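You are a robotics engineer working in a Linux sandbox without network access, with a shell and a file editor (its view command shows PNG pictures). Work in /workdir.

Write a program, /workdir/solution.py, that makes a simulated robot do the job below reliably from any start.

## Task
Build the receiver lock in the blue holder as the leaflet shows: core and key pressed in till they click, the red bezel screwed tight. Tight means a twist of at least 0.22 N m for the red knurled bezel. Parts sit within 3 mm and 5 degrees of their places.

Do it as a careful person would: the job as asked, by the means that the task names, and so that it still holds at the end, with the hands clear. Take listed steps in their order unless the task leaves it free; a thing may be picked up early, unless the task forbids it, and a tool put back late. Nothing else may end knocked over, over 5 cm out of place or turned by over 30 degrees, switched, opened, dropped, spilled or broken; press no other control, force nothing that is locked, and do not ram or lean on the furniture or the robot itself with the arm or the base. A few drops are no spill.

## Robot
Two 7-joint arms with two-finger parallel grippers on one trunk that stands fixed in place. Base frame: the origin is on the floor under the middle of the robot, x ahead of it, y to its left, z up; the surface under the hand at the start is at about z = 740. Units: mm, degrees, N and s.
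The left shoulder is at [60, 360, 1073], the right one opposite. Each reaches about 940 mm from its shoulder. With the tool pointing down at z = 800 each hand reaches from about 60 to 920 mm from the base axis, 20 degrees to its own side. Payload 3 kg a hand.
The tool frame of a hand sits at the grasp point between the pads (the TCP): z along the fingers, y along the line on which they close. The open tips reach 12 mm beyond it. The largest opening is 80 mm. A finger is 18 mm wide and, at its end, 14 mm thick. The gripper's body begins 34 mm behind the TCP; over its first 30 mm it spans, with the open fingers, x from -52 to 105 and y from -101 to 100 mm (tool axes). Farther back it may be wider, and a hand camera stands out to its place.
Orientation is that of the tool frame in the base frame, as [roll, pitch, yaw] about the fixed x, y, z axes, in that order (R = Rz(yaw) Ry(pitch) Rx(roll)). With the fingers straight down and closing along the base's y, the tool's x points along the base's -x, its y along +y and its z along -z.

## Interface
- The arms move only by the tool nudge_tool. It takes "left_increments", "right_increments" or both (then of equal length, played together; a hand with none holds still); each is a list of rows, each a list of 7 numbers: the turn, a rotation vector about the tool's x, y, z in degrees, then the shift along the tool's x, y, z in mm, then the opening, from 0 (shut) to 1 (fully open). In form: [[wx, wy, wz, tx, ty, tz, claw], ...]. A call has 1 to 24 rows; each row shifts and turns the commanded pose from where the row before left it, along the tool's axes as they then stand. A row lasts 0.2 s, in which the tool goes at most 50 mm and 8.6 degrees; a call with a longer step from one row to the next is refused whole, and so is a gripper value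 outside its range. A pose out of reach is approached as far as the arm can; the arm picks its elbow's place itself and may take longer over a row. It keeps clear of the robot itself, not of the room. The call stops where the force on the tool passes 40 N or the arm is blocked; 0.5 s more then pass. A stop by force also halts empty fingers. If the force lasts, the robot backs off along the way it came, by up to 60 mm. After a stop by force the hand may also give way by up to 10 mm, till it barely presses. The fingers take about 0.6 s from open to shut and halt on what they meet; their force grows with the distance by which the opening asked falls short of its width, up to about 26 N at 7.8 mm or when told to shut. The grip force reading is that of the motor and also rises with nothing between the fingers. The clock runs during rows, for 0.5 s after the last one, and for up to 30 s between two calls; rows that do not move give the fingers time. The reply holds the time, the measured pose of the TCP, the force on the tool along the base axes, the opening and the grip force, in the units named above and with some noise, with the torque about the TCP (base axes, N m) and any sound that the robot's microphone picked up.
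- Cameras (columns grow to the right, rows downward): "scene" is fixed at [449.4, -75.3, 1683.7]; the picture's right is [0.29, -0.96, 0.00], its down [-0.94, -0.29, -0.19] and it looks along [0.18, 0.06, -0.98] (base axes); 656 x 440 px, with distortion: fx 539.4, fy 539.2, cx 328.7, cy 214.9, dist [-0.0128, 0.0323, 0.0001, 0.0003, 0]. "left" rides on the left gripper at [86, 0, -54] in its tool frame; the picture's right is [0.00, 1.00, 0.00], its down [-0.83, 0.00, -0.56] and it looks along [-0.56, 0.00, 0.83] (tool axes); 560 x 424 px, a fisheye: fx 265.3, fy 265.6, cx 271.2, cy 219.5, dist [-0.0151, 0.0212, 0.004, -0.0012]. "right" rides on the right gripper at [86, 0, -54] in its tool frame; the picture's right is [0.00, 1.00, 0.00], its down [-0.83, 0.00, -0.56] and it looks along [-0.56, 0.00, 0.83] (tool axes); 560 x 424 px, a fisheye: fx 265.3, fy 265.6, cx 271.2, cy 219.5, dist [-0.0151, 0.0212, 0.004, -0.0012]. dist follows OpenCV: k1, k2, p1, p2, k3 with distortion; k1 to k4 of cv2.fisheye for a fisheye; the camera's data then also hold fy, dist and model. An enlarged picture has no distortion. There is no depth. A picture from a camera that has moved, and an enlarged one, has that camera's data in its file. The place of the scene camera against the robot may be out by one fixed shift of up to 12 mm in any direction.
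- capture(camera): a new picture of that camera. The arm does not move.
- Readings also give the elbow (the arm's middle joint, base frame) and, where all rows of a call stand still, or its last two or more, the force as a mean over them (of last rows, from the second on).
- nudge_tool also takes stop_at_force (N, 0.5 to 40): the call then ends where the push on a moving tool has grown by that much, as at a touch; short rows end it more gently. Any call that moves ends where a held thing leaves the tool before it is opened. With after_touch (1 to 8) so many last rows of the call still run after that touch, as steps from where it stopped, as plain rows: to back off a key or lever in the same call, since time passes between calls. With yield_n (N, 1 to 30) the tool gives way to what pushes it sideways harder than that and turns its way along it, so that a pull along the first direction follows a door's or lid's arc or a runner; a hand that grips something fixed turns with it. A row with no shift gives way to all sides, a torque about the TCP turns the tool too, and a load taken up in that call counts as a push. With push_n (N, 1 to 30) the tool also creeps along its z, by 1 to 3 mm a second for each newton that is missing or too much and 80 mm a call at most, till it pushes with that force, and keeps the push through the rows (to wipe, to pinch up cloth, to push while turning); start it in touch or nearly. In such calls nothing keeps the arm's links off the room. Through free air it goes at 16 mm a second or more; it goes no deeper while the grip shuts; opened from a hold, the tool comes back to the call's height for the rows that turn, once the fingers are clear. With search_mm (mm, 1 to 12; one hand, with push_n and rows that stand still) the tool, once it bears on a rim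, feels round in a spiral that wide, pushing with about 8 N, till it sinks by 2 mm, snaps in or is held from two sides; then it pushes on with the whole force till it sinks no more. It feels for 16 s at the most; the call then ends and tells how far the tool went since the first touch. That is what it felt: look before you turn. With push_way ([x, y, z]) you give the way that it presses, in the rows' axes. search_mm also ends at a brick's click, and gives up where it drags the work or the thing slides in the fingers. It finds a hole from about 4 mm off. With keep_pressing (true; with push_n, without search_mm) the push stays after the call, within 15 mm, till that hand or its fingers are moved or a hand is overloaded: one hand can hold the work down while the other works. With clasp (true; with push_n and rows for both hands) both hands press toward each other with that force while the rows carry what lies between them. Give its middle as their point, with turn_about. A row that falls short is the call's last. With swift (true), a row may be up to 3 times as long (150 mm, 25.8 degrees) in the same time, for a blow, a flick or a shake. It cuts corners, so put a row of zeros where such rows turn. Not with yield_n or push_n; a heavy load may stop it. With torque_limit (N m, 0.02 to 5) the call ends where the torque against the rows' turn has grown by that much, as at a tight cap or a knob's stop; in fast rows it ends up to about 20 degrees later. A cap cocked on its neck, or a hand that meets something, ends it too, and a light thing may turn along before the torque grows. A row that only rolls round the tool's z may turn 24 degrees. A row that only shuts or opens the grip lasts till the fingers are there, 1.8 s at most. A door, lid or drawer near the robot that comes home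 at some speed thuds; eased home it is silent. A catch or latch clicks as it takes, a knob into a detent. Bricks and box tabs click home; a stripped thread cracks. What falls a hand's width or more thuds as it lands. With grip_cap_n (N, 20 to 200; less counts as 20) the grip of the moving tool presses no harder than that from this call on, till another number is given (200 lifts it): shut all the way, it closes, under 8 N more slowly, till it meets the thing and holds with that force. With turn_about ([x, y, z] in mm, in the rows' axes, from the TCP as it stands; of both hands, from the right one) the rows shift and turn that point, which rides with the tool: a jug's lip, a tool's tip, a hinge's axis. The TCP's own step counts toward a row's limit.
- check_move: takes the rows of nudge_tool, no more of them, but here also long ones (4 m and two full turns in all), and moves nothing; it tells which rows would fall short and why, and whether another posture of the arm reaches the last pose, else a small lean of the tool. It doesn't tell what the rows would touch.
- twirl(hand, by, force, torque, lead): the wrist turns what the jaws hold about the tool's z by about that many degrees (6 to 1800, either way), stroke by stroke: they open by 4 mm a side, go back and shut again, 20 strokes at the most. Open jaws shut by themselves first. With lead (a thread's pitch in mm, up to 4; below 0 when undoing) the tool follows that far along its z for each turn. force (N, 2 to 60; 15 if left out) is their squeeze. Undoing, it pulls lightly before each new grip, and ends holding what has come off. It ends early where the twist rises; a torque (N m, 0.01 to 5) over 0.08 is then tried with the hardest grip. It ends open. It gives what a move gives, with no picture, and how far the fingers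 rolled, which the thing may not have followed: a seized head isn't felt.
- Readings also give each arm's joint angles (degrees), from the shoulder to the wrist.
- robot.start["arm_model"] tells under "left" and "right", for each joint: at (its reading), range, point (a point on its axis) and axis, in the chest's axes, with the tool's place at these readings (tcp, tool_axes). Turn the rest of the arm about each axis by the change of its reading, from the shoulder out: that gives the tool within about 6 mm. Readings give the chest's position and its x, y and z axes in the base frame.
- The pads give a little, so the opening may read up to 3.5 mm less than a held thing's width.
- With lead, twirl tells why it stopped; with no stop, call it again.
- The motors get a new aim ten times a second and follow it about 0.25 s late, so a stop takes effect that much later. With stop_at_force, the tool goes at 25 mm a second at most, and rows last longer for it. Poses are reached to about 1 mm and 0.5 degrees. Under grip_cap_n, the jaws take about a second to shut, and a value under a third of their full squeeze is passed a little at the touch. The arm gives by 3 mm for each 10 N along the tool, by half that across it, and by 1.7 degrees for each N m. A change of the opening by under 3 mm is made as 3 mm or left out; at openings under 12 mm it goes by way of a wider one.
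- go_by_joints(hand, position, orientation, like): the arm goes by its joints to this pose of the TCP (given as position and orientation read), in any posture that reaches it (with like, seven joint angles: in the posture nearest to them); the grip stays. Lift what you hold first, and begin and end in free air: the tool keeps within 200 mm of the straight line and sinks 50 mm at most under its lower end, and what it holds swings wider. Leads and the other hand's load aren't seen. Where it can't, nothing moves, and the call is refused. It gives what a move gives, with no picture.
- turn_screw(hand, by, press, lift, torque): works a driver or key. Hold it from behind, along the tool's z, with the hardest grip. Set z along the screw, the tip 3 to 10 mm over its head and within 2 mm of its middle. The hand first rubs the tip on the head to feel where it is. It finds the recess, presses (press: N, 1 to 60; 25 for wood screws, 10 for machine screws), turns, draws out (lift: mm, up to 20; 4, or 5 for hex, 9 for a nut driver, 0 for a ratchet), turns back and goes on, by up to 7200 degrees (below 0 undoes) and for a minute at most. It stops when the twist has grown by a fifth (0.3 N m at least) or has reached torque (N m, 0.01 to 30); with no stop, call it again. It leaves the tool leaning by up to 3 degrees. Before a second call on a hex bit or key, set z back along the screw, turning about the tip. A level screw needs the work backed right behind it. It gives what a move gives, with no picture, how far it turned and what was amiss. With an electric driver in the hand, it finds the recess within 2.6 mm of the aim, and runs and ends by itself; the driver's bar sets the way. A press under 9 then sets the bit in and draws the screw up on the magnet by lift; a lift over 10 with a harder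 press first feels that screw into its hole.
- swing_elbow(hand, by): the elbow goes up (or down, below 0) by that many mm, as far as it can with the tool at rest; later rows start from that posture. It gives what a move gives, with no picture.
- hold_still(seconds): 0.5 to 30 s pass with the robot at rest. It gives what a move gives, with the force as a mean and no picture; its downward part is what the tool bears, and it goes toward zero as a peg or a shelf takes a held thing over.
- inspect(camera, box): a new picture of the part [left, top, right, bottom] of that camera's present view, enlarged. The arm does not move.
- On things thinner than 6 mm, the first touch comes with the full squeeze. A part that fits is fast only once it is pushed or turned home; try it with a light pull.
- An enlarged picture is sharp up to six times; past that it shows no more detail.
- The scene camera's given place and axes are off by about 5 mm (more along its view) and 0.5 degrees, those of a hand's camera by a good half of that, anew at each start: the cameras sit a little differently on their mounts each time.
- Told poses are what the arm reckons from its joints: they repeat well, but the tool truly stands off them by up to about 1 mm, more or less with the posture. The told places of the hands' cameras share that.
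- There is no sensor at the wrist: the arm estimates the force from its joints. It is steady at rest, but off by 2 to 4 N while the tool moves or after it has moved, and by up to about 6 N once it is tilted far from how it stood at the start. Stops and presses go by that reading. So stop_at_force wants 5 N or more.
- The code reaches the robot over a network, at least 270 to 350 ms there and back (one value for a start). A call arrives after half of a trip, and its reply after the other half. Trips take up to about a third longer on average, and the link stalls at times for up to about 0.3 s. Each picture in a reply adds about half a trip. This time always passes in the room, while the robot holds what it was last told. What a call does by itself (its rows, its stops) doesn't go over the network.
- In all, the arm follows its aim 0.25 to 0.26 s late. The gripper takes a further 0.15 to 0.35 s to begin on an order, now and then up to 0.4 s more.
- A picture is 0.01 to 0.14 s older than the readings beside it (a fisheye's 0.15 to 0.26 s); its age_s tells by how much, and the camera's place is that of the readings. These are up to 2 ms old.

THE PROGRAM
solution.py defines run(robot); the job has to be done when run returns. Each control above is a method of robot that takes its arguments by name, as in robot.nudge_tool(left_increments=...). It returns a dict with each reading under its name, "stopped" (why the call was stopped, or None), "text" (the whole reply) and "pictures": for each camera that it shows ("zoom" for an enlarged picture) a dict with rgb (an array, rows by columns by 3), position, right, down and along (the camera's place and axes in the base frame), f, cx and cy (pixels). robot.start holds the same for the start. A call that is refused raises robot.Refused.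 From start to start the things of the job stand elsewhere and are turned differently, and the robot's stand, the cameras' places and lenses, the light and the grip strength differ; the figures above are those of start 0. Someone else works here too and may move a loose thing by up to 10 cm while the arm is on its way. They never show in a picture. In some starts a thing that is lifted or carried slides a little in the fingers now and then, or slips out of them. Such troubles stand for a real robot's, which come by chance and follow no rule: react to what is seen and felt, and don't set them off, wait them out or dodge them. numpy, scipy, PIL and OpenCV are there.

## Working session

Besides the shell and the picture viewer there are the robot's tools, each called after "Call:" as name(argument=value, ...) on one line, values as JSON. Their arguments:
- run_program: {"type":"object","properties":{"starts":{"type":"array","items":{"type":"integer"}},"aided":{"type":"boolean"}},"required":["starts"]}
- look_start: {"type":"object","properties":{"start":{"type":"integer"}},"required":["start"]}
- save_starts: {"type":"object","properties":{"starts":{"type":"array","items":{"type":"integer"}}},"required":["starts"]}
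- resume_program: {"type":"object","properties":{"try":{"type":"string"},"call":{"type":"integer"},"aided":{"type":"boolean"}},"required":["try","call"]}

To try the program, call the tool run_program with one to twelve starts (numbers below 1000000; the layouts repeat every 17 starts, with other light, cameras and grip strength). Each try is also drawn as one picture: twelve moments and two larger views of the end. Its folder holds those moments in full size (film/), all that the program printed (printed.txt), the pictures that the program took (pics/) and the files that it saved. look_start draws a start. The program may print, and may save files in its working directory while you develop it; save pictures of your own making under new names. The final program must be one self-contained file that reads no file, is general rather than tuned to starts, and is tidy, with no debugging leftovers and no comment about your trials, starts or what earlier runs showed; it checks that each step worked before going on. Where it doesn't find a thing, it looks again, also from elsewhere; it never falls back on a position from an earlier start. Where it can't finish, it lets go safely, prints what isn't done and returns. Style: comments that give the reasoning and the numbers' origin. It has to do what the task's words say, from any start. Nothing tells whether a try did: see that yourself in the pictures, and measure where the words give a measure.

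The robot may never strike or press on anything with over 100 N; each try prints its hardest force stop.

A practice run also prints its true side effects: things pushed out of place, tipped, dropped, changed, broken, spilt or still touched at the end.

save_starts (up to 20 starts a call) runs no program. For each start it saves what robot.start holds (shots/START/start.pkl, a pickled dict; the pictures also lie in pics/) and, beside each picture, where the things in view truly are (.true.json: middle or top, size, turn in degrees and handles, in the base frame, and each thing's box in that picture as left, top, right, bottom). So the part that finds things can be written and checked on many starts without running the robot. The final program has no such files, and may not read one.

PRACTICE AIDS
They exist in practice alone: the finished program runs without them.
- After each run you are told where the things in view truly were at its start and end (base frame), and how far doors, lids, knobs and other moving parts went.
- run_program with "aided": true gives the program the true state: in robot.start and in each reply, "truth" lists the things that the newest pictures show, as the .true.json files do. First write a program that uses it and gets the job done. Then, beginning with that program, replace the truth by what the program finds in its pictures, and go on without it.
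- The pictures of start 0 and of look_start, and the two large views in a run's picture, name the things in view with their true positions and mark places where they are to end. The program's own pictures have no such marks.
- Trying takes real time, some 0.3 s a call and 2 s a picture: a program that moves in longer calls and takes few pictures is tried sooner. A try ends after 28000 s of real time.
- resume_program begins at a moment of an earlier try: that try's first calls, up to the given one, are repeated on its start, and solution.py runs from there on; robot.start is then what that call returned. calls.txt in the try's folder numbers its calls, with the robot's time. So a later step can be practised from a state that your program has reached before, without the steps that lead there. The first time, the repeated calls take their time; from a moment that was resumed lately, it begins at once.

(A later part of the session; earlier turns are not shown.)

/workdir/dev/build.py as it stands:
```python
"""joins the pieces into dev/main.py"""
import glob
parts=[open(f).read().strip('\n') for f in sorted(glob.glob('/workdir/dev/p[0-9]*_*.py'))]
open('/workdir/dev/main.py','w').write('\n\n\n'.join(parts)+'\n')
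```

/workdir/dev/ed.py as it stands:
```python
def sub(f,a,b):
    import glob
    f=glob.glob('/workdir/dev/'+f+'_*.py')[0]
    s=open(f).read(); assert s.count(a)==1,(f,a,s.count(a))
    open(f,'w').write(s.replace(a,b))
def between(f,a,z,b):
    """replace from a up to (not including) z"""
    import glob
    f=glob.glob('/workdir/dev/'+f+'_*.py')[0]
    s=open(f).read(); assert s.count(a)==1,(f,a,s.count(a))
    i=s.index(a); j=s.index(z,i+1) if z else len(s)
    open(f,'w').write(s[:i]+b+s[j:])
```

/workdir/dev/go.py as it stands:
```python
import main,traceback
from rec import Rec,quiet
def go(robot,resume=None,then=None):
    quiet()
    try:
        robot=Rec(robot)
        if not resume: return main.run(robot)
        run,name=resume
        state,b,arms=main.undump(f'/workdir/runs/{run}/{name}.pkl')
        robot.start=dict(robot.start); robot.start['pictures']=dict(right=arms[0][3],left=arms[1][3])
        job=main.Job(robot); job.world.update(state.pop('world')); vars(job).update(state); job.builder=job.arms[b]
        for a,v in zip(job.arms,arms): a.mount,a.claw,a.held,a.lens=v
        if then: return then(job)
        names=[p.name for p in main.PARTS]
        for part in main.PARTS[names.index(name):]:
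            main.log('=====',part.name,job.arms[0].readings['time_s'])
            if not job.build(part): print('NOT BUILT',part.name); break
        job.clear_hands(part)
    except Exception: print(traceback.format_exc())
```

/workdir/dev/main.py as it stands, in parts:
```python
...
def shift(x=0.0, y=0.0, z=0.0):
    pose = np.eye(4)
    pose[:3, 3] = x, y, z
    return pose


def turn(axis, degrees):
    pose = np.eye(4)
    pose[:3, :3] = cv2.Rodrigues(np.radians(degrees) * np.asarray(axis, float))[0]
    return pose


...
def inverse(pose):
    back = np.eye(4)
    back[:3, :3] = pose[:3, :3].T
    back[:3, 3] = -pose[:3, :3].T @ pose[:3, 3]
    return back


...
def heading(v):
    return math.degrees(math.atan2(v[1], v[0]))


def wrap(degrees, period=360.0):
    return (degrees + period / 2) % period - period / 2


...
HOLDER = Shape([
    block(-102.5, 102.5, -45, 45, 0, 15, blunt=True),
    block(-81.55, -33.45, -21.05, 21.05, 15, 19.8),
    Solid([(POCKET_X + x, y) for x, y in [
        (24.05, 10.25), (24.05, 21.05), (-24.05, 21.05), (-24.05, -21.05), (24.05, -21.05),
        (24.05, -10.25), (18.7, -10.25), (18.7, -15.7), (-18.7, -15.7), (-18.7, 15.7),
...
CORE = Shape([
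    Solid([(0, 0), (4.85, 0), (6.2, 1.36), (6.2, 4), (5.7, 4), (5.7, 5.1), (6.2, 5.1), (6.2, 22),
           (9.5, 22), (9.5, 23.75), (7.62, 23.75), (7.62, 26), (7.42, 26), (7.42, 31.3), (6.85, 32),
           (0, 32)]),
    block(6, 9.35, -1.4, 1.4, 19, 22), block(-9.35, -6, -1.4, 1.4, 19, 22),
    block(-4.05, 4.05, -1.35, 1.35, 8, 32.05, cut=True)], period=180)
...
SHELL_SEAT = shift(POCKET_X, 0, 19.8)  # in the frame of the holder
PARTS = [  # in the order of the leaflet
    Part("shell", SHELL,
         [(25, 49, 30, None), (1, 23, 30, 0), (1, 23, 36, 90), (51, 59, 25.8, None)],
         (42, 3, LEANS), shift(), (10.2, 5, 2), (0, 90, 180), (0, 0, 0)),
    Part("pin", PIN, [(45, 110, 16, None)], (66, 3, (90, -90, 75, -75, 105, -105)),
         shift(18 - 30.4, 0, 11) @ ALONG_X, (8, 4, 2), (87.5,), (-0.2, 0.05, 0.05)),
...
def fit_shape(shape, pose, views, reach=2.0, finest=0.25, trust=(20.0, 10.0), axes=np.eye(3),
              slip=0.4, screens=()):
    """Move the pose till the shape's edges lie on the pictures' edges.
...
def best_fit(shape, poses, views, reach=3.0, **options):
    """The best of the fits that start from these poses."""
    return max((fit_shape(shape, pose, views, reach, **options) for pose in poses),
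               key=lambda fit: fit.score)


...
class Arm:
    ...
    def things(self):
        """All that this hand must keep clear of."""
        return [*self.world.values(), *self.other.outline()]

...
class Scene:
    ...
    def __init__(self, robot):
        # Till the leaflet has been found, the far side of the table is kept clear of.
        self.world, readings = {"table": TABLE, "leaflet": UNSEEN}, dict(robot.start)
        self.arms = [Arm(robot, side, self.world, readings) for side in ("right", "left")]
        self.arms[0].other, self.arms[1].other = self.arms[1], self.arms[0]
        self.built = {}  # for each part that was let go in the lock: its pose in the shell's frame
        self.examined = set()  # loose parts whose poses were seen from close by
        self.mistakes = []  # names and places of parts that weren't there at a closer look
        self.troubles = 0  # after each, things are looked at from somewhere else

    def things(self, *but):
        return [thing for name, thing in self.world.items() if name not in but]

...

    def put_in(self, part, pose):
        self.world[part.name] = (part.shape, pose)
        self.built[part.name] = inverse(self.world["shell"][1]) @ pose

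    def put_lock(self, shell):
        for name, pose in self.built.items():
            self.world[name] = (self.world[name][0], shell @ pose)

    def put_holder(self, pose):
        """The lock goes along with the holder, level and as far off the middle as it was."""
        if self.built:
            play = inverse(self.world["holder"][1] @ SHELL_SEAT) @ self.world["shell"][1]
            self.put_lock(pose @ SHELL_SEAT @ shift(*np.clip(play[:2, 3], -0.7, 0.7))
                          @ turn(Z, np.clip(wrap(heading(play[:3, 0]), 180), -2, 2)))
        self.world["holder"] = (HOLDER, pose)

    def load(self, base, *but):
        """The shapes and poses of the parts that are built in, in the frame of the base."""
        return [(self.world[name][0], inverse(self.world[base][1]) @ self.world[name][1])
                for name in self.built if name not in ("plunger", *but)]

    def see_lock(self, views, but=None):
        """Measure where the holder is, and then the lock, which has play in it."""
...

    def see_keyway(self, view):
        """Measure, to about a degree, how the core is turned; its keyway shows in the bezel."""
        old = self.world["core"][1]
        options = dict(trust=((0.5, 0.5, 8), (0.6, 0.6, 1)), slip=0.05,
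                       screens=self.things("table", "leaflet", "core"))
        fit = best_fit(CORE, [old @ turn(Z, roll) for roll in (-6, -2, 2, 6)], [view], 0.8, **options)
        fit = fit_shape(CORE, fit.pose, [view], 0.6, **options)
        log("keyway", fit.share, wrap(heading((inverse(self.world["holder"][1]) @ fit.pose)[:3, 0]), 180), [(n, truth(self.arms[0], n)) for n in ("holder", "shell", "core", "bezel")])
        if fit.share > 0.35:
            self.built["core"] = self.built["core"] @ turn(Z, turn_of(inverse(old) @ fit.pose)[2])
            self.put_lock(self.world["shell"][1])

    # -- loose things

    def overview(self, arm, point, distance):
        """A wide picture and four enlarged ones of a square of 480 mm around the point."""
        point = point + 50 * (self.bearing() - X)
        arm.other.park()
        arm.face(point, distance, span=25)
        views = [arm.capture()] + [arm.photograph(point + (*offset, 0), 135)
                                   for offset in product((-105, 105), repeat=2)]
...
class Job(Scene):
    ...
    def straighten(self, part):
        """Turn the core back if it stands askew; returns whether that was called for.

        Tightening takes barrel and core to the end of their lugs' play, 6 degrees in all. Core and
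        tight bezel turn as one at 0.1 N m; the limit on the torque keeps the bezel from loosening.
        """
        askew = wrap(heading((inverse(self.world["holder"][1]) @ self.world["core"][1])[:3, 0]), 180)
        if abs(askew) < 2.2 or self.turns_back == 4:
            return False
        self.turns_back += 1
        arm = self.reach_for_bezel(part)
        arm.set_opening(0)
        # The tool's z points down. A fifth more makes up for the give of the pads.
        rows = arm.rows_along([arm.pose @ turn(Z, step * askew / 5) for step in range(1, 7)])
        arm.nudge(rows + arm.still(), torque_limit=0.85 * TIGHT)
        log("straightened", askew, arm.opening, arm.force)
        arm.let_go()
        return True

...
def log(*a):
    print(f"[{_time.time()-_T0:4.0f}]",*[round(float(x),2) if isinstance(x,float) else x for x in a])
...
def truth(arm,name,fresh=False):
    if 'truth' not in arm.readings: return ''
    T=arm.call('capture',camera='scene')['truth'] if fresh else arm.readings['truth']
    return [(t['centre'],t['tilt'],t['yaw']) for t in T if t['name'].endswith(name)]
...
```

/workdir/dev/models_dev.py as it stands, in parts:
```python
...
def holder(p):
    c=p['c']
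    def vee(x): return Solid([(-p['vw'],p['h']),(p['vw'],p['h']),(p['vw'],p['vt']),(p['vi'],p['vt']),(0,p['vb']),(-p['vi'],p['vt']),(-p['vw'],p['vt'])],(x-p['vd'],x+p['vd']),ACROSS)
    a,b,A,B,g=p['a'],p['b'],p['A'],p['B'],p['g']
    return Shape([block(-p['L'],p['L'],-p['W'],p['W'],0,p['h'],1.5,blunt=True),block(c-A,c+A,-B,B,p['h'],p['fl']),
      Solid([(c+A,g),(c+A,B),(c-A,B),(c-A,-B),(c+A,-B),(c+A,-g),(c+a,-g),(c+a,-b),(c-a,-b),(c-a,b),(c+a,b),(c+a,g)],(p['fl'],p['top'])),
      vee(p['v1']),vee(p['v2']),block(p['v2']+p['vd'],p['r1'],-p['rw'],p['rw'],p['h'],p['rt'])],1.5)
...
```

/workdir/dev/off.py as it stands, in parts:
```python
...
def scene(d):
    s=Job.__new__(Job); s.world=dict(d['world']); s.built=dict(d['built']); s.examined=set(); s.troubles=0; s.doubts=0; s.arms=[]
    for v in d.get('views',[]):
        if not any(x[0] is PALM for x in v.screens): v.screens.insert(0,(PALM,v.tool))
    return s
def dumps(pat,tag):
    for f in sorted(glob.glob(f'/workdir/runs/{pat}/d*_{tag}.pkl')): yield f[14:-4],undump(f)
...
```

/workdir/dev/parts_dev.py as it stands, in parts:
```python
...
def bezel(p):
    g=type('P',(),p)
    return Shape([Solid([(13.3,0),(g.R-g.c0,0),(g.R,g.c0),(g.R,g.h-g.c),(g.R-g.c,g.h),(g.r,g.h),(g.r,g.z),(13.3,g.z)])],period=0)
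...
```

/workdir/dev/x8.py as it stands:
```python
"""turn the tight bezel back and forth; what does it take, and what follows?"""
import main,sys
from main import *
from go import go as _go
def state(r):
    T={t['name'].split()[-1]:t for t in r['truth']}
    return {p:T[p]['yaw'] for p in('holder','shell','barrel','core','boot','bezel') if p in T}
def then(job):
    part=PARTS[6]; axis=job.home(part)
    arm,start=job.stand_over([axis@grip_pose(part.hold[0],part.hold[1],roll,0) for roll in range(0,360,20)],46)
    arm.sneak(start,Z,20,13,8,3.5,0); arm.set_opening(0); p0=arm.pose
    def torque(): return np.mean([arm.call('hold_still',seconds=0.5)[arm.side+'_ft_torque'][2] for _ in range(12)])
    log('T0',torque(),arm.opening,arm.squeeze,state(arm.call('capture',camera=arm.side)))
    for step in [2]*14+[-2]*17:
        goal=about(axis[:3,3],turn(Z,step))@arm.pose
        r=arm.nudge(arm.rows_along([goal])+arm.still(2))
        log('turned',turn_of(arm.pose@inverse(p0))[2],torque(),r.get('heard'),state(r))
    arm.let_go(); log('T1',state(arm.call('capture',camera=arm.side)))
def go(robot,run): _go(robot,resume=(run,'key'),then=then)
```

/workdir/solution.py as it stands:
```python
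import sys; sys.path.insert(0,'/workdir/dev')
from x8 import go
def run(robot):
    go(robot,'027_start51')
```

```bash
cd /workdir/dev; cat > t51.py <<'E'
from off import *
import pickle
def w(a): return (a+90)%180-90
for run in sys.argv[1:]:
    f=open(f'/workdir/runs/{run}/log.pkl','rb'); n,k,o=pickle.load(f)
    true=[t['yaw'] for t in o['truth'] if t['name'].endswith('holder')][0]
    print(run,true)
    for n,d in dumps(run,'lock'):
        W=d['world']; print('  ',n.split('/')[-1],list(d['built'])[-1:],len(d['views']),d['but'],round(w(heading(W['holder'][1][:3,0])-true),1), round(w(heading(W['shell'][1][:3,0])-true),1) if 'shell' in d['built'] else '',W['holder'][1][:3,3])
E
python3 t51.py 027_start50 028_start53 027_start47; grep -n "^holder\|holder " /workdir/runs/027_start50/out.txt | tail -40
```

```text
027_start50 -140.0
   d008_lock [] 1 None -0.2  [679.83 -26.5  739.94]
   d010_lock [] 2 None -0.2  [680.13 -27.57 740.06]
   d011_lock ['shell'] 1 shell -0.2 -0.2 [680.51 -27.54 740.2 ]
   d019_lock ['shell'] 1 None -0.2 -0.4 [680.56 -28.14 739.62]
   d021_lock ['shell'] 2 None -0.2 -1.1 [681.11 -28.   740.56]
   d022_lock ['pin'] 1 pin -0.2 -1.1 [681.16 -27.84 739.71]
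   d024_lock ['pin'] 1 pin -0.3 -1.7 [680.64 -28.28 739.75]
   d032_lock ['pin'] 1 None -0.3 -1.4 [680.96 -28.49 740.45]
   d034_lock ['pin'] 2 None -0.2 -0.3 [680.07 -28.08 740.02]
   d035_lock ['plunger'] 1 plunger -1.3 -0.3 [679.9  -27.08 740.82]
   d046_lock ['plunger'] 1 None -1.9 -0.4 [679.5  -26.75 741.26]
   d048_lock ['plunger'] 2 None -2.4 -0.0 [679.45 -25.81 739.86]
   d049_lock ['barrel'] 1 barrel -3.0 0.1 [679.19 -25.39 740.56]
   d063_lock ['barrel'] 1 None -2.2 -0.1 [679.67 -25.53 740.94]
   d065_lock ['barrel'] 2 None -3.3 -0.5 [679.49 -24.55 739.03]
   d066_lock ['core'] 1 core -3.9 -0.1 [679.21 -24.22 739.92]
   d073_lock ['core'] 1 None -5.4 -0.6 [677.75 -24.21 741.  ]
   d075_lock ['core'] 2 None -6.3 -0.5 [677.07 -23.29 740.8 ]
   d076_lock ['boot'] 1 boot -7.3 -0.4 [676.72 -21.84 740.98]
   d082_lock ['boot'] 1 None -8.4 -0.4 [676.8  -20.93 740.63]
   d084_lock ['boot'] 2 None -9.8 -1.5 [676.7  -19.87 740.12]
   d085_lock ['bezel'] 1 bezel -10.0 -0.2 [676.36 -19.58 740.64]
   d087_lock ['bezel'] 1 None -11.2 -0.5 [675.28 -18.87 740.74]
   d088_lock ['bezel'] 1 bezel -11.9 0.0 [674.95 -17.55 741.22]
   d095_lock ['bezel'] 1 None -13.5 -1.8 [674.43 -16.64 739.6 ]
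   d097_lock ['bezel'] 2 None -13.1 -1.4 [673.51 -16.46 740.07]
   d098_lock ['key'] 1 key -13.1 -0.8 [673.59 -16.65 740.04]
028_start53 90.0
   d008_lock [] 1 None -0.0  [ 737.13 -117.92  740.04]
   d010_lock [] 2 None 0.1  [ 740.24 -118.53  739.71]
   d011_lock ['shell'] 1 shell 0.1 0.1 [ 740.16 -118.01  739.14]
   d018_lock ['shell'] 1 None 0.1 -0.0 [ 740.5  -118.81  739.85]
   d020_lock ['shell'] 2 None -0.1 0.4 [ 739.52 -117.13  740.62]
   d021_lock ['pin'] 1 pin -0.1 0.9 [ 739.24 -117.17  739.86]
   d023_lock ['pin'] 1 pin -0.4 -0.5 [ 739.33 -117.67  740.54]
   d044_lock ['pin'] 1 None 0.1 -0.4 [ 737.69 -118.7   739.74]
   d046_lock ['pin'] 2 None -0.1 0.3 [ 740.33 -118.77  740.04]
   d047_lock ['plunger'] 1 plunger -0.9 0.3 [ 741.04 -118.73  740.58]
   d058_lock ['plunger'] 1 None -1.4 -0.0 [ 741.82 -118.08  741.2 ]
   d060_lock ['plunger'] 2 None -1.7 -0.6 [ 741.83 -118.66  739.91]
   d061_lock ['barrel'] 1 barrel -1.5 -0.0 [ 741.15 -118.37  740.74]
   d072_lock ['barrel'] 1 None -1.6 -0.2 [ 740.94 -118.3   740.81]
   d074_lock ['barrel'] 2 None -1.7 0.3 [ 742.76 -117.8   741.02]
   d075_lock ['core'] 1 core -2.3 0.3 [ 742.82 -117.87  740.86]
   d086_lock ['core'] 1 None -2.4 0.1 [ 742.81 -118.46  741.11]
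   d088_lock ['core'] 2 None -2.8 -0.5 [ 742.15 -117.82  740.69]
   d089_lock ['boot'] 1 boot -2.6 -0.5 [ 742.07 -118.14  740.75]
   d100_lock ['boot'] 1 None -2.2 -0.2 [ 741.35 -117.82  740.9 ]
   d102_lock ['boot'] 2 None -2.2 0.3 [ 743.06 -117.47  739.89]
   d103_lock ['bezel'] 1 bezel -2.7 0.5 [ 742.89 -117.58  740.15]
   d105_lock ['bezel'] 1 None -3.0 -0.7 [ 743.35 -118.1   741.24]
   d106_lock ['bezel'] 1 bezel -2.7 0.0 [ 743.01 -118.27  740.92]
   d113_lock ['bezel'] 1 None -4.1 -2.2 [ 743.7  -117.51  740.58]
   d115_lock ['bezel'] 2 None -2.7 1.5 [ 743.11 -117.04  740.38]
   d116_lock ['key'] 1 key -1.1 1.8 [ 740.77 -116.97  739.96]
027_start47 -179.0
   d008_lock [] 1 None 0.5  [ 660.03 -140.58  739.94]
   d010_lock [] 2 None 0.5  [ 662.19 -139.95  740.23]
   d011_lock ['shell'] 1 shell 0.6 0.6 [ 662.21 -140.03  740.44]
   d025_lock ['shell'] 1 None 0.4 0.6 [ 662.24 -142.17  739.91]
   d027_lock ['shell'] 2 None -0.2 -0.2 [ 662.67 -140.96  739.05]
   d028_lock ['pin'] 1 pin 0.2 0.3 [ 662.14 -140.28  740.62]
   d030_lock ['pin'] 1 pin 0.3 0.3 [ 662.17 -139.86  741.29]
   d040_lock ['pin'] 1 None 0.4 0.7 [ 662.26 -139.88  741.47]
   d042_lock ['pin'] 2 None 0.5 0.9 [ 661.98 -140.93  740.69]
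   d043_lock ['plunger'] 1 plunger 0.4 0.7 [ 662.2  -140.85  740.43]
   d050_lock ['plunger'] 1 None 0.3 0.4 [ 662.09 -141.22  740.77]
   d052_lock ['plunger'] 2 None 0.8 0.5 [ 662.58 -142.34  741.09]
   d053_lock ['barrel'] 1 barrel 1.2 0.5 [ 662.43 -142.33  740.71]
   d064_lock ['barrel'] 1 None 1.4 0.5 [ 662.38 -142.57  740.78]
   d066_lock ['barrel'] 2 None 1.8 0.7 [ 663.26 -142.48  739.94]
   d067_lock ['core'] 1 core 1.9 0.7 [ 663.11 -142.58  740.09]
   d084_lock ['core'] 1 None 2.0 0.5 [ 662.28 -142.93  740.62]
   d086_lock ['core'] 2 None 2.4 0.3 [ 661.85 -143.44  740.81]
   d087_lock ['boot'] 1 boot 3.0 0.4 [ 662.13 -143.64  740.66]
   d094_lock ['boot'] 1 None 3.2 0.4 [ 661.82 -143.94  740.9 ]
   d096_lock ['boot'] 2 None 3.5 0.8 [ 661.98 -143.69  740.47]
   d097_lock ['bezel'] 1 bezel 3.4 0.9 [ 661.93 -143.46  740.27]
   d099_lock ['bezel'] 1 None 3.9 0.6 [ 662.06 -143.33  740.5 ]
   d100_lock ['bezel'] 1 bezel 4.2 0.7 [ 662.1  -143.77  740.59]
   d107_lock ['bezel'] 1 None 4.2 1.6 [ 661.86 -144.36  740.25]
   d109_lock ['bezel'] 2 None 3.4 1.6 [ 661.85 -143.81  739.08]
   d110_lock ['key'] 1 key 2.5 2.5 [ 661.95 -143.3   739.89]
147:[ 439] holder 0.43 2052.24 [-0.88  0.4   0.02] [-0.05  0.1   0.03]
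148:[ 440] holder last 0.43
153:[ 449] holder 0.47 3026.38 [-0.25  0.91  0.62] [-0.06  0.21 -1.09]
154:[ 449] holder last 0.62
159:[ 467] holder 0.71 1679.21 [-0.39  0.32  1.18] [-0.09  0.08 -0.54]
160:[ 467] holder last 0.71
202:[ 572] holder 0.46 2246.92 [-0.05  0.93 -0.13] [-0.03 -0.1  -0.55]
203:[ 572] holder last 0.46
208:[ 583] holder 0.5 3554.07 [-0.39  0.47  0.24] [-0.14 -0.09 -0.61]
209:[ 583] holder last 0.63
215:[ 604] holder 0.54 1495.04 [ 0.47 -0.14  0.88] [0.02 0.04 0.87]
216:[ 604] holder last 0.54
273:[ 785] holder 0.41 2616.19 [-0.18  0.97 -0.91] [ 0.05 -0.31 -1.12]
274:[ 785] holder last 0.41
279:[ 797] holder 0.47 4246.61 [-0.31  0.45 -0.43] [ 0.07 -0.38 -0.65]
280:[ 798] holder last 0.58
295:[ 851] holder 0.57 1469.72 [-1.44  0.02  0.94] [-0.17  0.   -1.49]
296:[ 851] holder last 0.58
321:[ 888] holder 0.36 2271.12 [-0.68  0.91  0.75] [-0.01  0.14 -0.88]
322:[ 888] holder last 0.36
327:[ 900] holder 0.42 3699.36 [-0.38  1.24  0.91] [-0.08  0.22 -0.97]
328:[ 900] holder last 0.51
333:[ 925] holder 0.62 1732.98 [0.08 0.9  0.59] [-0.07 -0.01 -1.13]
334:[ 925] holder last 0.62
354:[ 955] holder 0.39 2631.82 [-0.11  1.05  0.11] [-0.05  0.02 -1.42]
355:[ 955] holder last 0.39
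360:[ 971] holder 0.48 4439.03 [-0.31  0.25  0.45] [-0.1   0.08 -0.22]
361:[ 971] holder last 0.61
368:[1007] holder 0.48 1098.98 [-1.06  0.71  0.69] [-0.26 -0.19 -1.13]
369:[1007] holder last 0.49
374:[1015] holder 0.67 1573.81 [-0.26  1.34  1.13] [-0.11 -0.21 -0.76]
375:[1015] holder last 0.67
383:[1233] holder 0.47 1248.1 [-0.51  0.91 -0.37] [-0.15 -0.05 -1.63]
384:[1233] holder last 0.47
411:[1269] holder 0.44 2227.38 [-0.9   0.18  0.06] [0.31 0.03 0.45]
412:[1269] holder last 0.44
417:[1287] holder 0.51 4022.62 [ 0.07 -0.11  0.07] [0.39 0.07 0.01]
418:[1287] holder last 0.59
432:[1375] holder 0.6 1548.35 [-0.07 -0.11 -0.01] [-0.23  0.1  -1.07]
433:[1375] holder last 0.6
```

```bash
cd /workdir/dev; cat > /tmp/e.py <<'E'
from ed import *
between('p7','    def put_in(self, part, pose):','    def load(self, base, *but):','''    def put_in(self, part, pose):
        self.world[part.name] = (part.shape, pose)
        base = self.world["holder" if part.name == "pin" else "shell"][1]
        self.built[part.name] = inverse(base) @ pose

    def put_lock(self, shell):
        for name, pose in self.built.items():
            base = self.world["holder"][1] if name == "pin" else shell
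            self.world[name] = (self.world[name][0], base @ pose)

    def put_holder(self, pose):
        """The lock goes along with the holder, square to it and as far off the middle as it was."""
        old, self.world["holder"] = self.world.get("holder"), (HOLDER, pose)
        if self.built:
            play = inverse(old[1] @ SHELL_SEAT) @ self.world["shell"][1]
            self.put_lock(pose @ SHELL_SEAT @ shift(*np.clip(play[:2, 3], -0.7, 0.7)))

''')
sub('p7','''        self.built = {}  # for each part that was let go in the lock: its pose in the shell's frame
''','''        # For each part that was let go in the lock: its pose in the frame of the shell, or for the
        # pin, which lies on the rests, in that of the holder.
        self.built = {}
''')
E
cat ed.py; python3 - <<'E'
exec(open('/tmp/e.py').read())
E
python3 build.py; grep -n "def put_in" -A22 p7_scene.py; grep -n "built" p8_job.py p4_search.py p5_arm.py p6_grips.py
```

```text
def sub(f,a,b):
    import glob
    f=glob.glob('/workdir/dev/'+f+'_*.py')[0]
    s=open(f).read(); assert s.count(a)==1,(f,a,s.count(a))
    open(f,'w').write(s.replace(a,b))
def between(f,a,z,b):
    """replace from a up to (not including) z"""
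    import glob
    f=glob.glob('/workdir/dev/'+f+'_*.py')[0]
    s=open(f).read(); assert s.count(a)==1,(f,a,s.count(a))
    i=s.index(a); j=s.index(z,i+1) if z else len(s)
    open(f,'w').write(s[:i]+b+s[j:])
59:    def put_in(self, part, pose):
60-        self.world[part.name] = (part.shape, pose)
61-        base = self.world["holder" if part.name == "pin" else "shell"][1]
62-        self.built[part.name] = inverse(base) @ pose
63-
64-    def put_lock(self, shell):
65-        for name, pose in self.built.items():
66-            base = self.world["holder"][1] if name == "pin" else shell
67-            self.world[name] = (self.world[name][0], base @ pose)
68-
69-    def put_holder(self, pose):
70-        """The lock goes along with the holder, square to it and as far off the middle as it was."""
71-        old, self.world["holder"] = self.world.get("holder"), (HOLDER, pose)
72-        if self.built:
73-            play = inverse(old[1] @ SHELL_SEAT) @ self.world["shell"][1]
74-            self.put_lock(pose @ SHELL_SEAT @ shift(*np.clip(play[:2, 3], -0.7, 0.7)))
75-
76-    def load(self, base, *but):
77-        """The shapes and poses of the parts that are built in, in the frame of the base."""
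78-        return [(self.world[name][0], inverse(self.world[base][1]) @ self.world[name][1])
79-                for name in self.built if name not in ("plunger", *but)]
80-
81-    def see_lock(self, views, but=None):
p8_job.py:114:            if other.name in set(self.world) - set(self.built) - self.examined - {part.name} \
p8_job.py:210:        """Bring the held part one step nearer to being built in."""
p8_job.py:244:            shot(views[-1], [self.world[n] for n in ("holder", *self.built)], "target")
p8_job.py:422:        """Take the steps that the part's state calls for till it is built in, or give up."""
p8_job.py:437:                elif part.name in self.built:
p8_job.py:473:            print("Not built in:", ", ".join(left.name for left in PARTS[k:]))
p8_job.py:476:        print("The lock is built.")
p6_grips.py:47:    """The grips with which a part can be built in."""
```

```bash
cd /workdir/dev; cat > t52.py <<'E'
from off import *
import pickle
def w(a): return (a+90)%180-90
for run in sys.argv[1:]:
    f=open(f'/workdir/runs/{run}/log.pkl','rb'); n,k,o=pickle.load(f)
    true=[t['yaw'] for t in o['truth'] if t['name'].endswith('holder')][0]
    est=None; out=[]; out2=[]
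    for n,d in dumps(run,'lock'):
        j=scene(d)
        if est is not None:
            j.world['holder']=(HOLDER,est)
        if 'shell' in j.built:
            if 'pin' in j.built: j.built['pin']=SHELL_SEAT@PARTS[1].seat
            j.put_lock(shell)
        j.see_lock(d['views'],d['but']); est=j.world['holder'][1]
        shell=j.world['shell'][1] if 'shell' in j.built else est@SHELL_SEAT
        out.append(round(w(heading(est[:3,0])-true),1)); out2.append(round(w(heading(shell[:3,0])-true),1))
    print(run,true,'\n  H',*out,'\n  S',*out2,flush=True)
E
(python3 t52.py 027_start50 028_start53 027_start47 > /tmp/a.txt &  python3 t52.py 027_start52 028_start63 027_start56 > /tmp/b.txt; wait); cat /tmp/a.txt /tmp/b.txt
```

```text
027_start50 -140.0 
  H -0.2 -0.2 -0.2 -0.2 -0.2 -0.3 -0.3 -0.1 -0.4 -0.3 -0.2 -0.2 -0.4 -0.3 -0.3 -0.8 -0.6 -0.4 -0.3 -0.5 -0.4 0.0 -0.2 -0.3 -0.3 -0.4 -0.6 
  S -0.2 -0.2 -0.2 -1.0 -1.0 -1.7 -1.2 -0.3 -0.3 -0.4 0.0 0.1 -0.2 0.1 -0.1 -0.5 -0.5 -0.4 -0.2 -0.4 -0.1 -0.4 0.2 -1.5 -0.9 -0.7 -0.7
028_start53 90.0 
  H 0.1 0.1 0.1 -0.1 -0.1 -0.3 -0.2 -0.0 0.0 0.0 0.2 0.1 0.0 -0.0 -0.0 0.1 -0.0 -0.0 -0.1 -0.2 -0.1 0.1 -0.2 -0.4 0.0 -0.0 1.1 
  S 0.1 0.1 0.1 0.4 0.4 -0.5 -0.7 0.4 0.3 -0.0 -0.4 -0.0 -0.2 0.3 0.3 0.1 -0.4 -0.4 -0.3 0.5 0.5 -0.9 -0.0 -0.3 1.8 1.6 1.5
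027_start47 -179.0 
  H 0.5 0.6 0.5 0.4 0.4 0.5 0.4 0.6 0.6 0.7 0.6 0.5 0.4 0.5 0.5 0.5 0.5 0.5 0.5 0.5 0.5 1.4 0.7 0.5 0.3 0.2 -0.2 
  S 0.5 0.6 0.5 0.5 -0.6 0.4 0.8 0.2 0.6 0.4 0.5 0.4 0.5 0.7 0.7 0.5 0.4 0.4 0.4 0.7 0.9 0.7 0.7 1.7 1.4 2.6 1.0
027_start52 11.0 
  H -0.2 -0.1 -0.1 -0.2 -0.3 -0.3 -0.3 -0.3 -0.3 -0.3 -0.3 -0.3 -0.5 -0.5 -0.3 0.1 -0.0 -0.1 -0.1 -0.3 -0.2 -0.1 -0.3 -0.0 0.3 0.3 0.1 
  S -0.2 -0.1 -0.1 1.7 1.7 -0.8 -0.3 -0.3 -0.1 -0.4 -0.1 -0.3 -0.4 -0.2 -0.4 -0.3 -0.4 -0.3 -0.6 0.8 0.2 -0.6 0.7 0.1 0.9 0.6 -0.1
028_start63 -36.0 
  H -0.5 -0.6 -0.3 -0.2 -0.1 -0.0 -0.1 -0.0 -0.1 -0.1 -0.1 -0.1 0.0 -0.0 0.0 0.0 -0.4 -0.4 -0.3 -0.2 -0.2 -0.0 -0.2 -0.0 -0.4 -0.4 -0.1 
  S -0.5 -0.6 -0.3 0.5 -0.1 -0.1 -0.2 0.1 0.0 -0.1 0.0 -0.0 0.1 -0.5 -0.4 0.1 0.1 -0.5 -0.4 0.3 -0.4 -0.1 -0.0 -0.1 -1.6 -1.3 -0.3
027_start56 -11.0 
  H 0.1 0.2 0.1 0.2 0.2 0.3 0.1 0.2 0.1 0.2 0.2 0.1 0.1 0.2 0.2 0.1 0.3 0.3 0.3 -0.0 0.0 0.1 0.1 0.2 0.5 0.5 0.2 
  S 0.1 0.2 0.1 1.3 1.2 0.3 0.2 -0.2 0.0 0.0 0.1 0.1 -0.0 0.5 0.5 0.0 0.4 0.2 -0.7 0.1 0.1 0.1 0.3 0.1 -1.0 -0.8 0.3
```

```bash
cd /workdir/dev; cat > /tmp/e.py <<'E'
from ed import *
between('p7','    def see_keyway(self, view):','    # -- loose things','''    def see_keyway(self, view):
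        """Measure, to about a degree, how the core is turned; its keyway shows in the bezel."""
        options = dict(trust=((0.5, 0.5, 8), (0.6, 0.6, 1)), slip=0.05,
                       screens=self.things("table", "leaflet", "core"))
        starts = [self.world["core"][1] @ turn(Z, roll) for roll in (-6, -2, 2, 6)]
        fit = best_fit(CORE, starts, [view], 0.8, **options)
        fit = fit_shape(CORE, fit.pose, [view], 0.6, **options)
        askew = heading((inverse(self.world["holder"][1]) @ fit.pose)[:3, 0])
        log("keyway", fit.share, wrap(askew, 180), [(n, truth(self.arms[0], n)) for n in ("holder", "shell", "core", "bezel")])
        if fit.share > 0.35:
            self.built["core"] = shift(*self.built["core"][:3, 3]) @ turn(Z, askew)

''')
sub('p8','''        askew = wrap(heading((inverse(self.world["holder"][1]) @ self.world["core"][1])[:3, 0]), 180)
''','''        askew = wrap(heading(self.built["core"][:3, 0]), 180)
''')
sub('p8','''        log("straightened", askew, arm.opening, arm.force)
''','''        log("straightened", askew, arm.opening, arm.force)
        self.built["core"] = self.built["core"] @ turn(Z, -askew)
''')
E
python3 /tmp/e.py 2>&1 || python3 - <<'E'
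exec(open('/tmp/e.py').read())
E
python3 build.py; python3 strip.py /tmp/f.py; cat p5*_*.py
```

```text
Traceback (most recent call last):
  File "/tmp/e.py", line 1, in <module>
    from ed import *
ModuleNotFoundError: No module named 'ed'
2377 lines; long: []
# ----------------------------------------------------------------------------
# The arms
# ----------------------------------------------------------------------------

FULL_OPENING = 80.0


class Trouble(Exception):
    """A step didn't go as planned; whoever catches this looks again and tries anew."""


class Moved(Trouble):
    """The thing of this name isn't where it was."""


class Kinematics:
    """An arm's joints, for many poses at a time."""

    def __init__(self, start, side):
        model = start["arm_model"][side]
        chest = frame(*start["chest axes"], start["chest position"])
        self.zero = np.array(model["at"])
        self.points = apply(chest, model["point"])
        self.axes = unit(np.array(model["axis"]) @ chest[:3, :3].T)
        self.tool = chest @ frame(*model["tool_axes"], model["tcp"])
        self.low, self.high = np.array(model["range"]).T + [[5], [-5]]
        self.low[3] = 36  # the arm is straight at 27 degrees, where it can't be steered

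    def chain(self, joints):
        """Tool poses, and each joint's point and axis."""
        joints = np.atleast_2d(joints)
        link = np.tile(np.eye(4), (len(joints), 1, 1))
        points, axes = [], []
        for point, axis, angle in zip(self.points, self.axes, np.radians(joints - self.zero).T):
            points.append(link[:, :3, :3] @ point + link[:, :3, 3])
            axes.append(link[:, :3, :3] @ axis)
            link[:, :3, :3] = Rotation.from_rotvec(axes[-1] * angle[:, None]).as_matrix() \
                @ link[:, :3, :3]
            link[:, :3, 3] = points[-1] - link[:, :3, :3] @ point
        return link @ self.tool, np.stack(points, axis=1), np.stack(axes, axis=1)

    def cramp(self, joints):
        """How far each joint is into the last 25 degrees of its range, signed, as a fraction."""
        return (np.maximum(joints - self.high + 25, 0) - np.maximum(self.low + 25 - joints, 0)) / 25

    def solve(self, poses):
        """Joint angles with the elbow up, and their strain, which is infinite out of reach."""
        poses = np.reshape(poses, (-1, 4, 4))
        joints = np.tile([0.0, 20, 0, 110, 0, 50, 0], (len(poses), 1))
        roll_middle = (self.low[6] + self.high[6]) / 2
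        for k in range(45):
            tool, points, axes = self.chain(joints)
            askew = poses[:, :3, :3] @ tool[:, :3, :3].transpose(0, 2, 1)
            error = np.hstack([(poses[:, :3, 3] - tool[:, :3, 3]) / 300,
                               Rotation.from_matrix(askew).as_rotvec()])
            levers = (tool[:, None, :3, 3] - points) / 300
            jacobian = np.concatenate([np.cross(axes, levers), axes], axis=2)
            ease = -0.25 * self.cramp(joints) * (10 < k < 38)
            ease[:, 2] -= 0.15 * np.radians(joints[:, 2]) * (k < 38)
            rest = error - (ease[:, None] @ jacobian)[:, 0]
            damped = jacobian.transpose(0, 2, 1) @ jacobian + 0.002 * np.eye(6)
            step = np.degrees(ease + (jacobian @ np.linalg.solve(damped, rest[..., None]))[..., 0])
            joints += step * np.minimum(1, 25 / (np.abs(step).max(axis=1, keepdims=True) + 1e-9))
            if k < 15:  # the wrist's roll may still go round the other way
                joints[:, 6] = roll_middle + wrap(joints[:, 6] - roll_middle)
                joints[:, :6] = np.clip(joints[:, :6], self.low[:6], self.high[:6])
            else:
                joints = np.clip(joints, self.low, self.high)
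        strain = (self.cramp(joints) ** 2).sum(axis=1) + (joints[:, 2] / 90) ** 2
        return joints, np.where(np.abs(error).max(axis=1) < 0.003, strain, np.inf)

    def balls(self, joints):
        """Balls of 65 mm radius that cover wrist, forearm and elbow."""
        _, points, axes = self.chain(joints)
        elbow, wrist = points[:, 3], points[:, 5]
        return np.stack([wrist + 60 * axes[:, 5], wrist - 60 * axes[:, 5],
                         *[wrist + s * (elbow - wrist) for s in (0, 0.25, 0.5, 0.75, 1)]], axis=1)


def room(poses, opening, things, load=None, limit=20.0):
    """The least clearance of fingers, load and hand at each pose; the hand wants 4 mm more."""
    tips = [apply(pose, FINGER.skin) for pose in finger_poses(np.eye(4), opening)]
    if load:
        tips.append(apply(load[1], load[0].skin[::4]))
    return np.minimum(clearance(poses, np.vstack(tips), things, limit),
                      clearance(poses, HAND.skin, things, limit + 4) - 4)


class Arm:
    """One arm with its gripper and camera. world maps names to the (shape, pose) of things."""

    def __init__(self, robot, side, world, readings):
        self.robot, self.side, self.world, self.readings = robot, side, world, readings
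        self.kinematics = Kinematics(robot.start, side)
        self.lens = robot.start["pictures"][side]
        self.mount = MOUNT
        self.claw = min(1.0, self.opening / FULL_OPENING)
        self.other = None
        self.held = None  # the shape and pose, in the tool frame, of what the fingers hold
        self.whim = 0 * X  # after a trouble: a dislike for some attitudes, so that others are tried
        self.clicks = 0  # how many were heard during this arm's calls

    # -- readings

    @property
    def pose(self):
        pose = shift(*self.readings[self.side + "_position"])
        pose[:3, :3] = Rotation.from_euler("xyz", self.readings[self.side + "_orientation"],
                                           degrees=True).as_matrix()
        return pose

    @property
    def opening(self):
        return self.readings[self.side + "_opening"]

    @property
    def joints(self):
        return np.array(self.readings[self.side + "_joint angles"])

    @property
    def force(self):
        return np.array(self.readings[self.side + "_wrist_force"])

    @property
    def squeeze(self):
        return self.readings[self.side + "_grip_force"]

    @property
    def is_gripping(self):
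        """Empty fingers read up to 0.3 N, or else they are shut."""
        return self.opening > 2.5 and self.squeeze > 0.5

    def call(self, control, **arguments):
        try:
            reply = getattr(self.robot, control)(**arguments)
        except self.robot.Refused as refusal:
            raise Trouble(f"{control} was refused: {refusal}") from None
        self.readings.update(reply)
        self.clicks += any(sound in str(reply.get("heard")) for sound in ("snap", "click"))
        if reply.get("heard") or reply["stopped"]: log("call", control, self.side, reply["time_s"], reply.get("heard"), str(reply["stopped"])[:110])
        return reply

    # -- room to move

    def outline(self):
        """The hand and its load as things in another's way."""
        load = [(self.held[0], self.pose @ self.held[1])] if self.held else []
        return hand_outline(self.pose, self.opening) + load

    def things(self):
        """All that this hand must keep clear of."""
        return [*self.world.values(), *self.other.outline()]

    def room(self, poses, limit=20.0):
        return room(poses, self.opening, self.things(), self.held, limit)

    def strain(self, poses):
        """Joint angles and their strain; that is infinite, too, where the links would touch."""
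        joints, strain = self.kinematics.solve(poses)
        balls = self.kinematics.balls(joints)
        gap = balls[..., 2].min(axis=1) - TABLE_Z
        if "leaflet" in self.world:
            shape, pose = self.world["leaflet"]
            gaps = shape.distance(apply(inverse(pose), balls.reshape(-1, 3)))
            gap = np.minimum(gap, gaps.reshape(len(joints), -1).min(axis=1))
        strain += np.linalg.norm(self.whim) + np.reshape(poses, (-1, 4, 4))[:, :3, 0] @ self.whim
        return joints, np.where(gap > 80, strain, np.inf)

    # -- moving

    def rows_along(self, poses, stride=48.0):
        """Rows of nudge_tool from here through the poses, none over the limits of a row."""
        rows, here = [], self.pose
        for pose in poses:
            step = inverse(here) @ pose
            spin = turn_of(step)
            count = math.ceil(max(np.linalg.norm(step[:3, 3]) / stride,
                                  np.linalg.norm(spin) / 8.3, 1e-9))
            for k in range(count):
                way = turn(spin, k / count)[:3, :3].T @ step[:3, 3]
                rows.append([*(spin / count), *(way / count), self.claw])
            here = pose
        return rows

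    def still(self, count=1):
        return [[0.0] * 6 + [self.claw]] * count

    def nudge(self, rows, **options):
        """Play the rows; the reply is that of the last call, or of the one that was stopped."""
        for k in range(0, len(rows), 24):
            part = [[float(v) for v in row] for row in rows[k:k + 24]]
            reply = self.call("nudge_tool", **{self.side + "_increments": part}, **options)
            if reply["stopped"]:
                break
        return reply

    def miss(self, goal):
        return distance_between(self.pose, goal)

    def move(self, *poses, within=2.5, stride=48.0):
        """Go straight through the poses.

        The joints stick by half a mm, so a close tolerance takes a few corrections. The still
        row at the end lets the arm come to rest before its pose is read.
        """
        goal = poses[-1]
        if all(self.miss(pose) < within for pose in poses):
            return
        for _ in range(4):
            stopped = self.nudge(self.rows_along(poses, stride) + self.still())["stopped"]
            if stopped:
                raise Trouble(stopped)
            if self.miss(goal) < within or self.miss(goal) > 15:
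                break
            poses = [goal]
        if self.miss(goal) > max(within, 2.5):
            raise Trouble(f"the {self.side} hand fell {self.miss(goal):.0f} mm short")

    def is_clear(self, route, margin):
        """Whether the straight ways through these poses keep the margin, where the ends allow."""
        dense = np.array([shift(*(s * (q[:3, 3] - p[:3, 3]))) @ p
                          @ turn(turn_of(inverse(p) @ q), s) for p, q in zip(route, route[1:])
                          for s in stations(distance_between(p, q), 10)])
        ends = np.array([route[0], route[-1]])
        away = np.array([[distance_between(end, pose) for pose in dense] for end in ends])
        wanted = (self.room(ends)[:, None] + 0.15 * away - 1).min(axis=0)
        return (self.room(dense) >= np.minimum(wanted, margin)).all()

    def exits(self, pose):
        """Clear ways from the pose into freer air: (length, corner, end, joints at the end).

        They lead back along the fingers and then up, toward the robot or to the arm's own side.
        """
        aside = 150 * Y if self.side == "left" else -150 * Y
        steps = [0 * Z, 50 * Z, 100 * Z, 170 * Z, 250 * Z, 150 * Z - 120 * X, aside, aside + 99 * Z]
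        ways = [(back + np.linalg.norm(step), corner, shift(*step) @ corner)
                for back in (0, 70, 150) for corner in [pose @ shift(z=-back)] for step in steps]
        joints, strain = self.strain([end for _, _, end in ways])
        return [(*way, posture) for way, posture, cost in zip(ways, joints, strain)
                if not way[0] or cost < np.inf and self.is_clear([pose, *way[1:]], 12)]

    def travel(self, goal):
        """Go to a pose in free air, by the shortest way that is clear.

        Far moves go by the joints, to the posture that was planned; in a long series of rows
        the shoulder would wind itself up to its stop. As that way is less well known, it has
        to be wider.
        """
        start = self.pose
        joints, strain = self.strain(goal)
        if strain[0] == np.inf or self.room(goal)[0] < 0:
            raise Trouble(f"the {self.side} hand can't get to that pose")
        far = np.abs(joints[0] - self.joints).max() > 50
        if not far and self.is_clear([start, goal], 12):
            return self.move(goal)
        outs, ins = ([way for way in self.exits(pose) if self.room(way[2], 36)[0] > 12 + 23 * far]
                     for pose in (start, goal))
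        for (_, a, b, _), (_, d, c, posture) in sorted(product(outs, ins),
                                                       key=lambda pair: pair[0][0] + pair[1][0]):
            if not far:
                if self.is_clear([b, c], 12):
                    return self.move(a, b, c, d, goal)
                continue
            fractions = np.linspace(0, 1, 30)[:, None]
            arc = self.kinematics.chain(self.joints + fractions * (posture - self.joints))[0]
            arc[:, :3, 3] += (1 - fractions) * (b - start)[:3, 3]
            if self.room(arc, 36).min() > 35:
                self.move(a, b)
                self.swing(c, posture)
                return self.move(d, goal)
        raise Trouble(f"no clear way for the {self.side} hand")

    def swing(self, goal, posture, halvings=2):
        attitude = Rotation.from_matrix(goal[:3, :3]).as_euler("xyz", degrees=True)
        try:
            reply = self.call("go_by_joints", hand=self.side, position=goal[:3, 3].tolist(),
                              orientation=attitude.tolist(), like=posture.tolist())
        except Trouble:  # a way is refused if it bulges too far; its halves bulge less
            if not halvings:
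                raise
            log("HALVED")
            halfway = (self.joints + posture) / 2
            self.swing(self.kinematics.chain(halfway)[0][0], halfway, halvings - 1)
            return self.swing(goal, posture, halvings - 1)
        log("swung", self.side, reply["time_s"], self.miss(goal), self.joints - posture)
        if reply["stopped"]:
            raise Trouble(reply["stopped"])

    def park(self):
        """Wait high at the robot's side, clear of the work and of the other arm."""
        spot = shift(440, 500 if self.side == "left" else -500, 1030) @ DOWN
        if self.miss(spot) > 10:
            self.travel(spot)

    def set_opening(self, opening):
        self.claw = float(np.clip(opening / FULL_OPENING, 0, 1))
        return self.nudge(self.still(2))

    def feel(self, goal, force, stride=2.0):
        """Go slowly to the goal, but stop at a touch; returns whether there was one.

        A stop comes 0.25 s late; at a stride of 2 mm a row, that adds 2.5 mm and 8 N.
        """
        stopped = self.nudge(self.rows_along([goal], stride) + self.still(),
                             stop_at_force=force)["stopped"]
        if stopped and "left the tool" in stopped:
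            raise Trouble(stopped)
        return bool(stopped)

    def feel_along(self, way, force, stride=2.0):
        """The same by a vector, with no aim sideways that would work against a bore's walls."""
        return self.feel(shift(*way) @ self.pose, force, stride)

    def sneak(self, goal, back, *distances):
        """Near the goal in legs that end so far back from it, each aimed anew.

        A joint that changes its way sticks at first, so one long leg would stray by up to 2 mm.
        """
        for distance in distances:
            leg = shift(*(distance * back)) @ goal
            if self.feel(leg, 10, stride=3) and self.feel(leg, 8, stride=1):
                raise Trouble(f"the {self.side} hand met something")

    def relax(self):
        """Take back a push; the arm gives by 3 mm for each 10 N."""
        self.feel_along(0.25 * max(0, self.force[2] - 3) * Z, 30)

    def withdraw(self, distance):
        self.move(self.pose @ shift(z=-distance), stride=25)

    def let_go(self):
        self.held = None
        self.set_opening(self.opening + 9)
        self.withdraw(45)

    # -- looking

    def view_of(self, picture):
        # The picture tells the attitude more finely; the position is to agree with the tool's.
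        tool = camera_pose(picture) @ inverse(MOUNT)
        tool[:3, 3] = self.pose[:3, 3]
        screens = [(PALM, tool), *hand_outline(tool, self.opening)[1:], *self.other.outline()[:3]]
        view = View(picture, tool @ self.mount, screens)
        view.tool = tool
        return view

    def capture(self):
        return self.view_of(self.call("capture", camera=self.side)["pictures"][self.side])

    def photograph(self, point, radius):
        """An enlarged picture of what lies within the radius of the point."""
        local = apply(inverse(self.pose @ self.mount), point)
        u, v = pixels(self.lens, local)
        half = self.lens["f"] * math.atan2(radius, np.linalg.norm(local))
        height, width = self.lens["rgb"].shape[:2]
        box = np.clip([u - half, v - half, u + half, v + half], 0, [width, height] * 2)
        return self.view_of(self.call("inspect", camera=self.side,
                                      box=[int(b) for b in box])["pictures"]["zoom"])

    def viewpoints(self, point, distance, sight=-Z, span=12):
        """Reachable, clear tool poses that show the point about along the sight, best first.

        All within the span, in degrees, around the point is to be in the picture.
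        """
        poses, costs = [], []
        for yaw in range(-180, 180, 30):
            for lean in (-12, 0, 15, 30):
                attitude = turn(Z, yaw) @ DOWN @ turn(Y, -lean)
                # Between these angles from the tool's z, neither fingers nor frame get in the way.
                wanted = attitude[:3, :3].T @ unit(sight)
                down = np.clip(math.degrees(math.atan2(-wanted[0], wanted[2])), span - 8, 47 - span)
                aside = np.clip(math.degrees(math.asin(wanted[1])), span - 34, 34 - span)
                line = (attitude @ turn(Y, -down) @ turn(X, -aside))[:3, 2]
                eye = point - distance * line
                poses.append(shift(*eye) @ attitude @ shift(*-MOUNT[:3, 3]))
                costs.append((angle_between(line, sight) / 12) ** 2 + (lean / 40) ** 2)
        poses = np.array(poses)
        joints, strain = self.strain(poses)
        costs = costs + strain + np.abs(joints - self.joints).max(axis=1) / 90
        costs[self.room(poses) < 12] = np.inf
        return [poses[k] for k in np.argsort(costs) if costs[k] < np.inf]

    def face(self, point, distance, sight=-Z, **options):
        """Bring the camera to where it sees the point from about that far and along the sight."""
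        trouble = Trouble(f"the {self.side} camera can't be brought there")
        for pose in self.viewpoints(point, distance, sight, **options)[:3]:
            try:
                return self.travel(pose)
            except Trouble as error:
                trouble = error
        raise trouble

    def calibrate(self):
        """Find where the camera truly sits (up to 10 mm off) by the look of the open fingers.

        That makes pictures right at the fingertips. The camera may be askew by 0.3 degrees as
        well, which is 0.2 mm at 40 mm from them, where the last look at anything is taken.
        The search is dense because there are false fits, with only one finger right, close by.
        """
        self.set_opening(FULL_OPENING)
        view = self.photograph(self.pose[:3, 3], 58)
        view.screens, lines = [], pad_lines(self.opening)
        starts = [view.tool @ shift(*offset) for offset in product(range(-12, 13, 3), repeat=3)]
        fit = best_fit(lines, starts, [view], 2.5, finest=0.3, trust=(0.01, 5), slip=0.01)
        if fit.share < 0.5:
            self.park()
            raise Trouble(f"the {self.side} camera doesn't show its fingers clearly")
        self.mount = inverse(fit.pose) @ view.tool @ self.mount
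        log("calibrated", self.side, fit.share, (inverse(MOUNT) @ self.mount)[:3, 3])
```

```bash
cd /workdir/dev; grep -c "askew = heading" p7_scene.py; cat stub.py; cp stub.py ../solution.py
```

```text
1
import sys; sys.path.insert(0,'/workdir/dev')
from go import go
def run(robot): go(robot)
```

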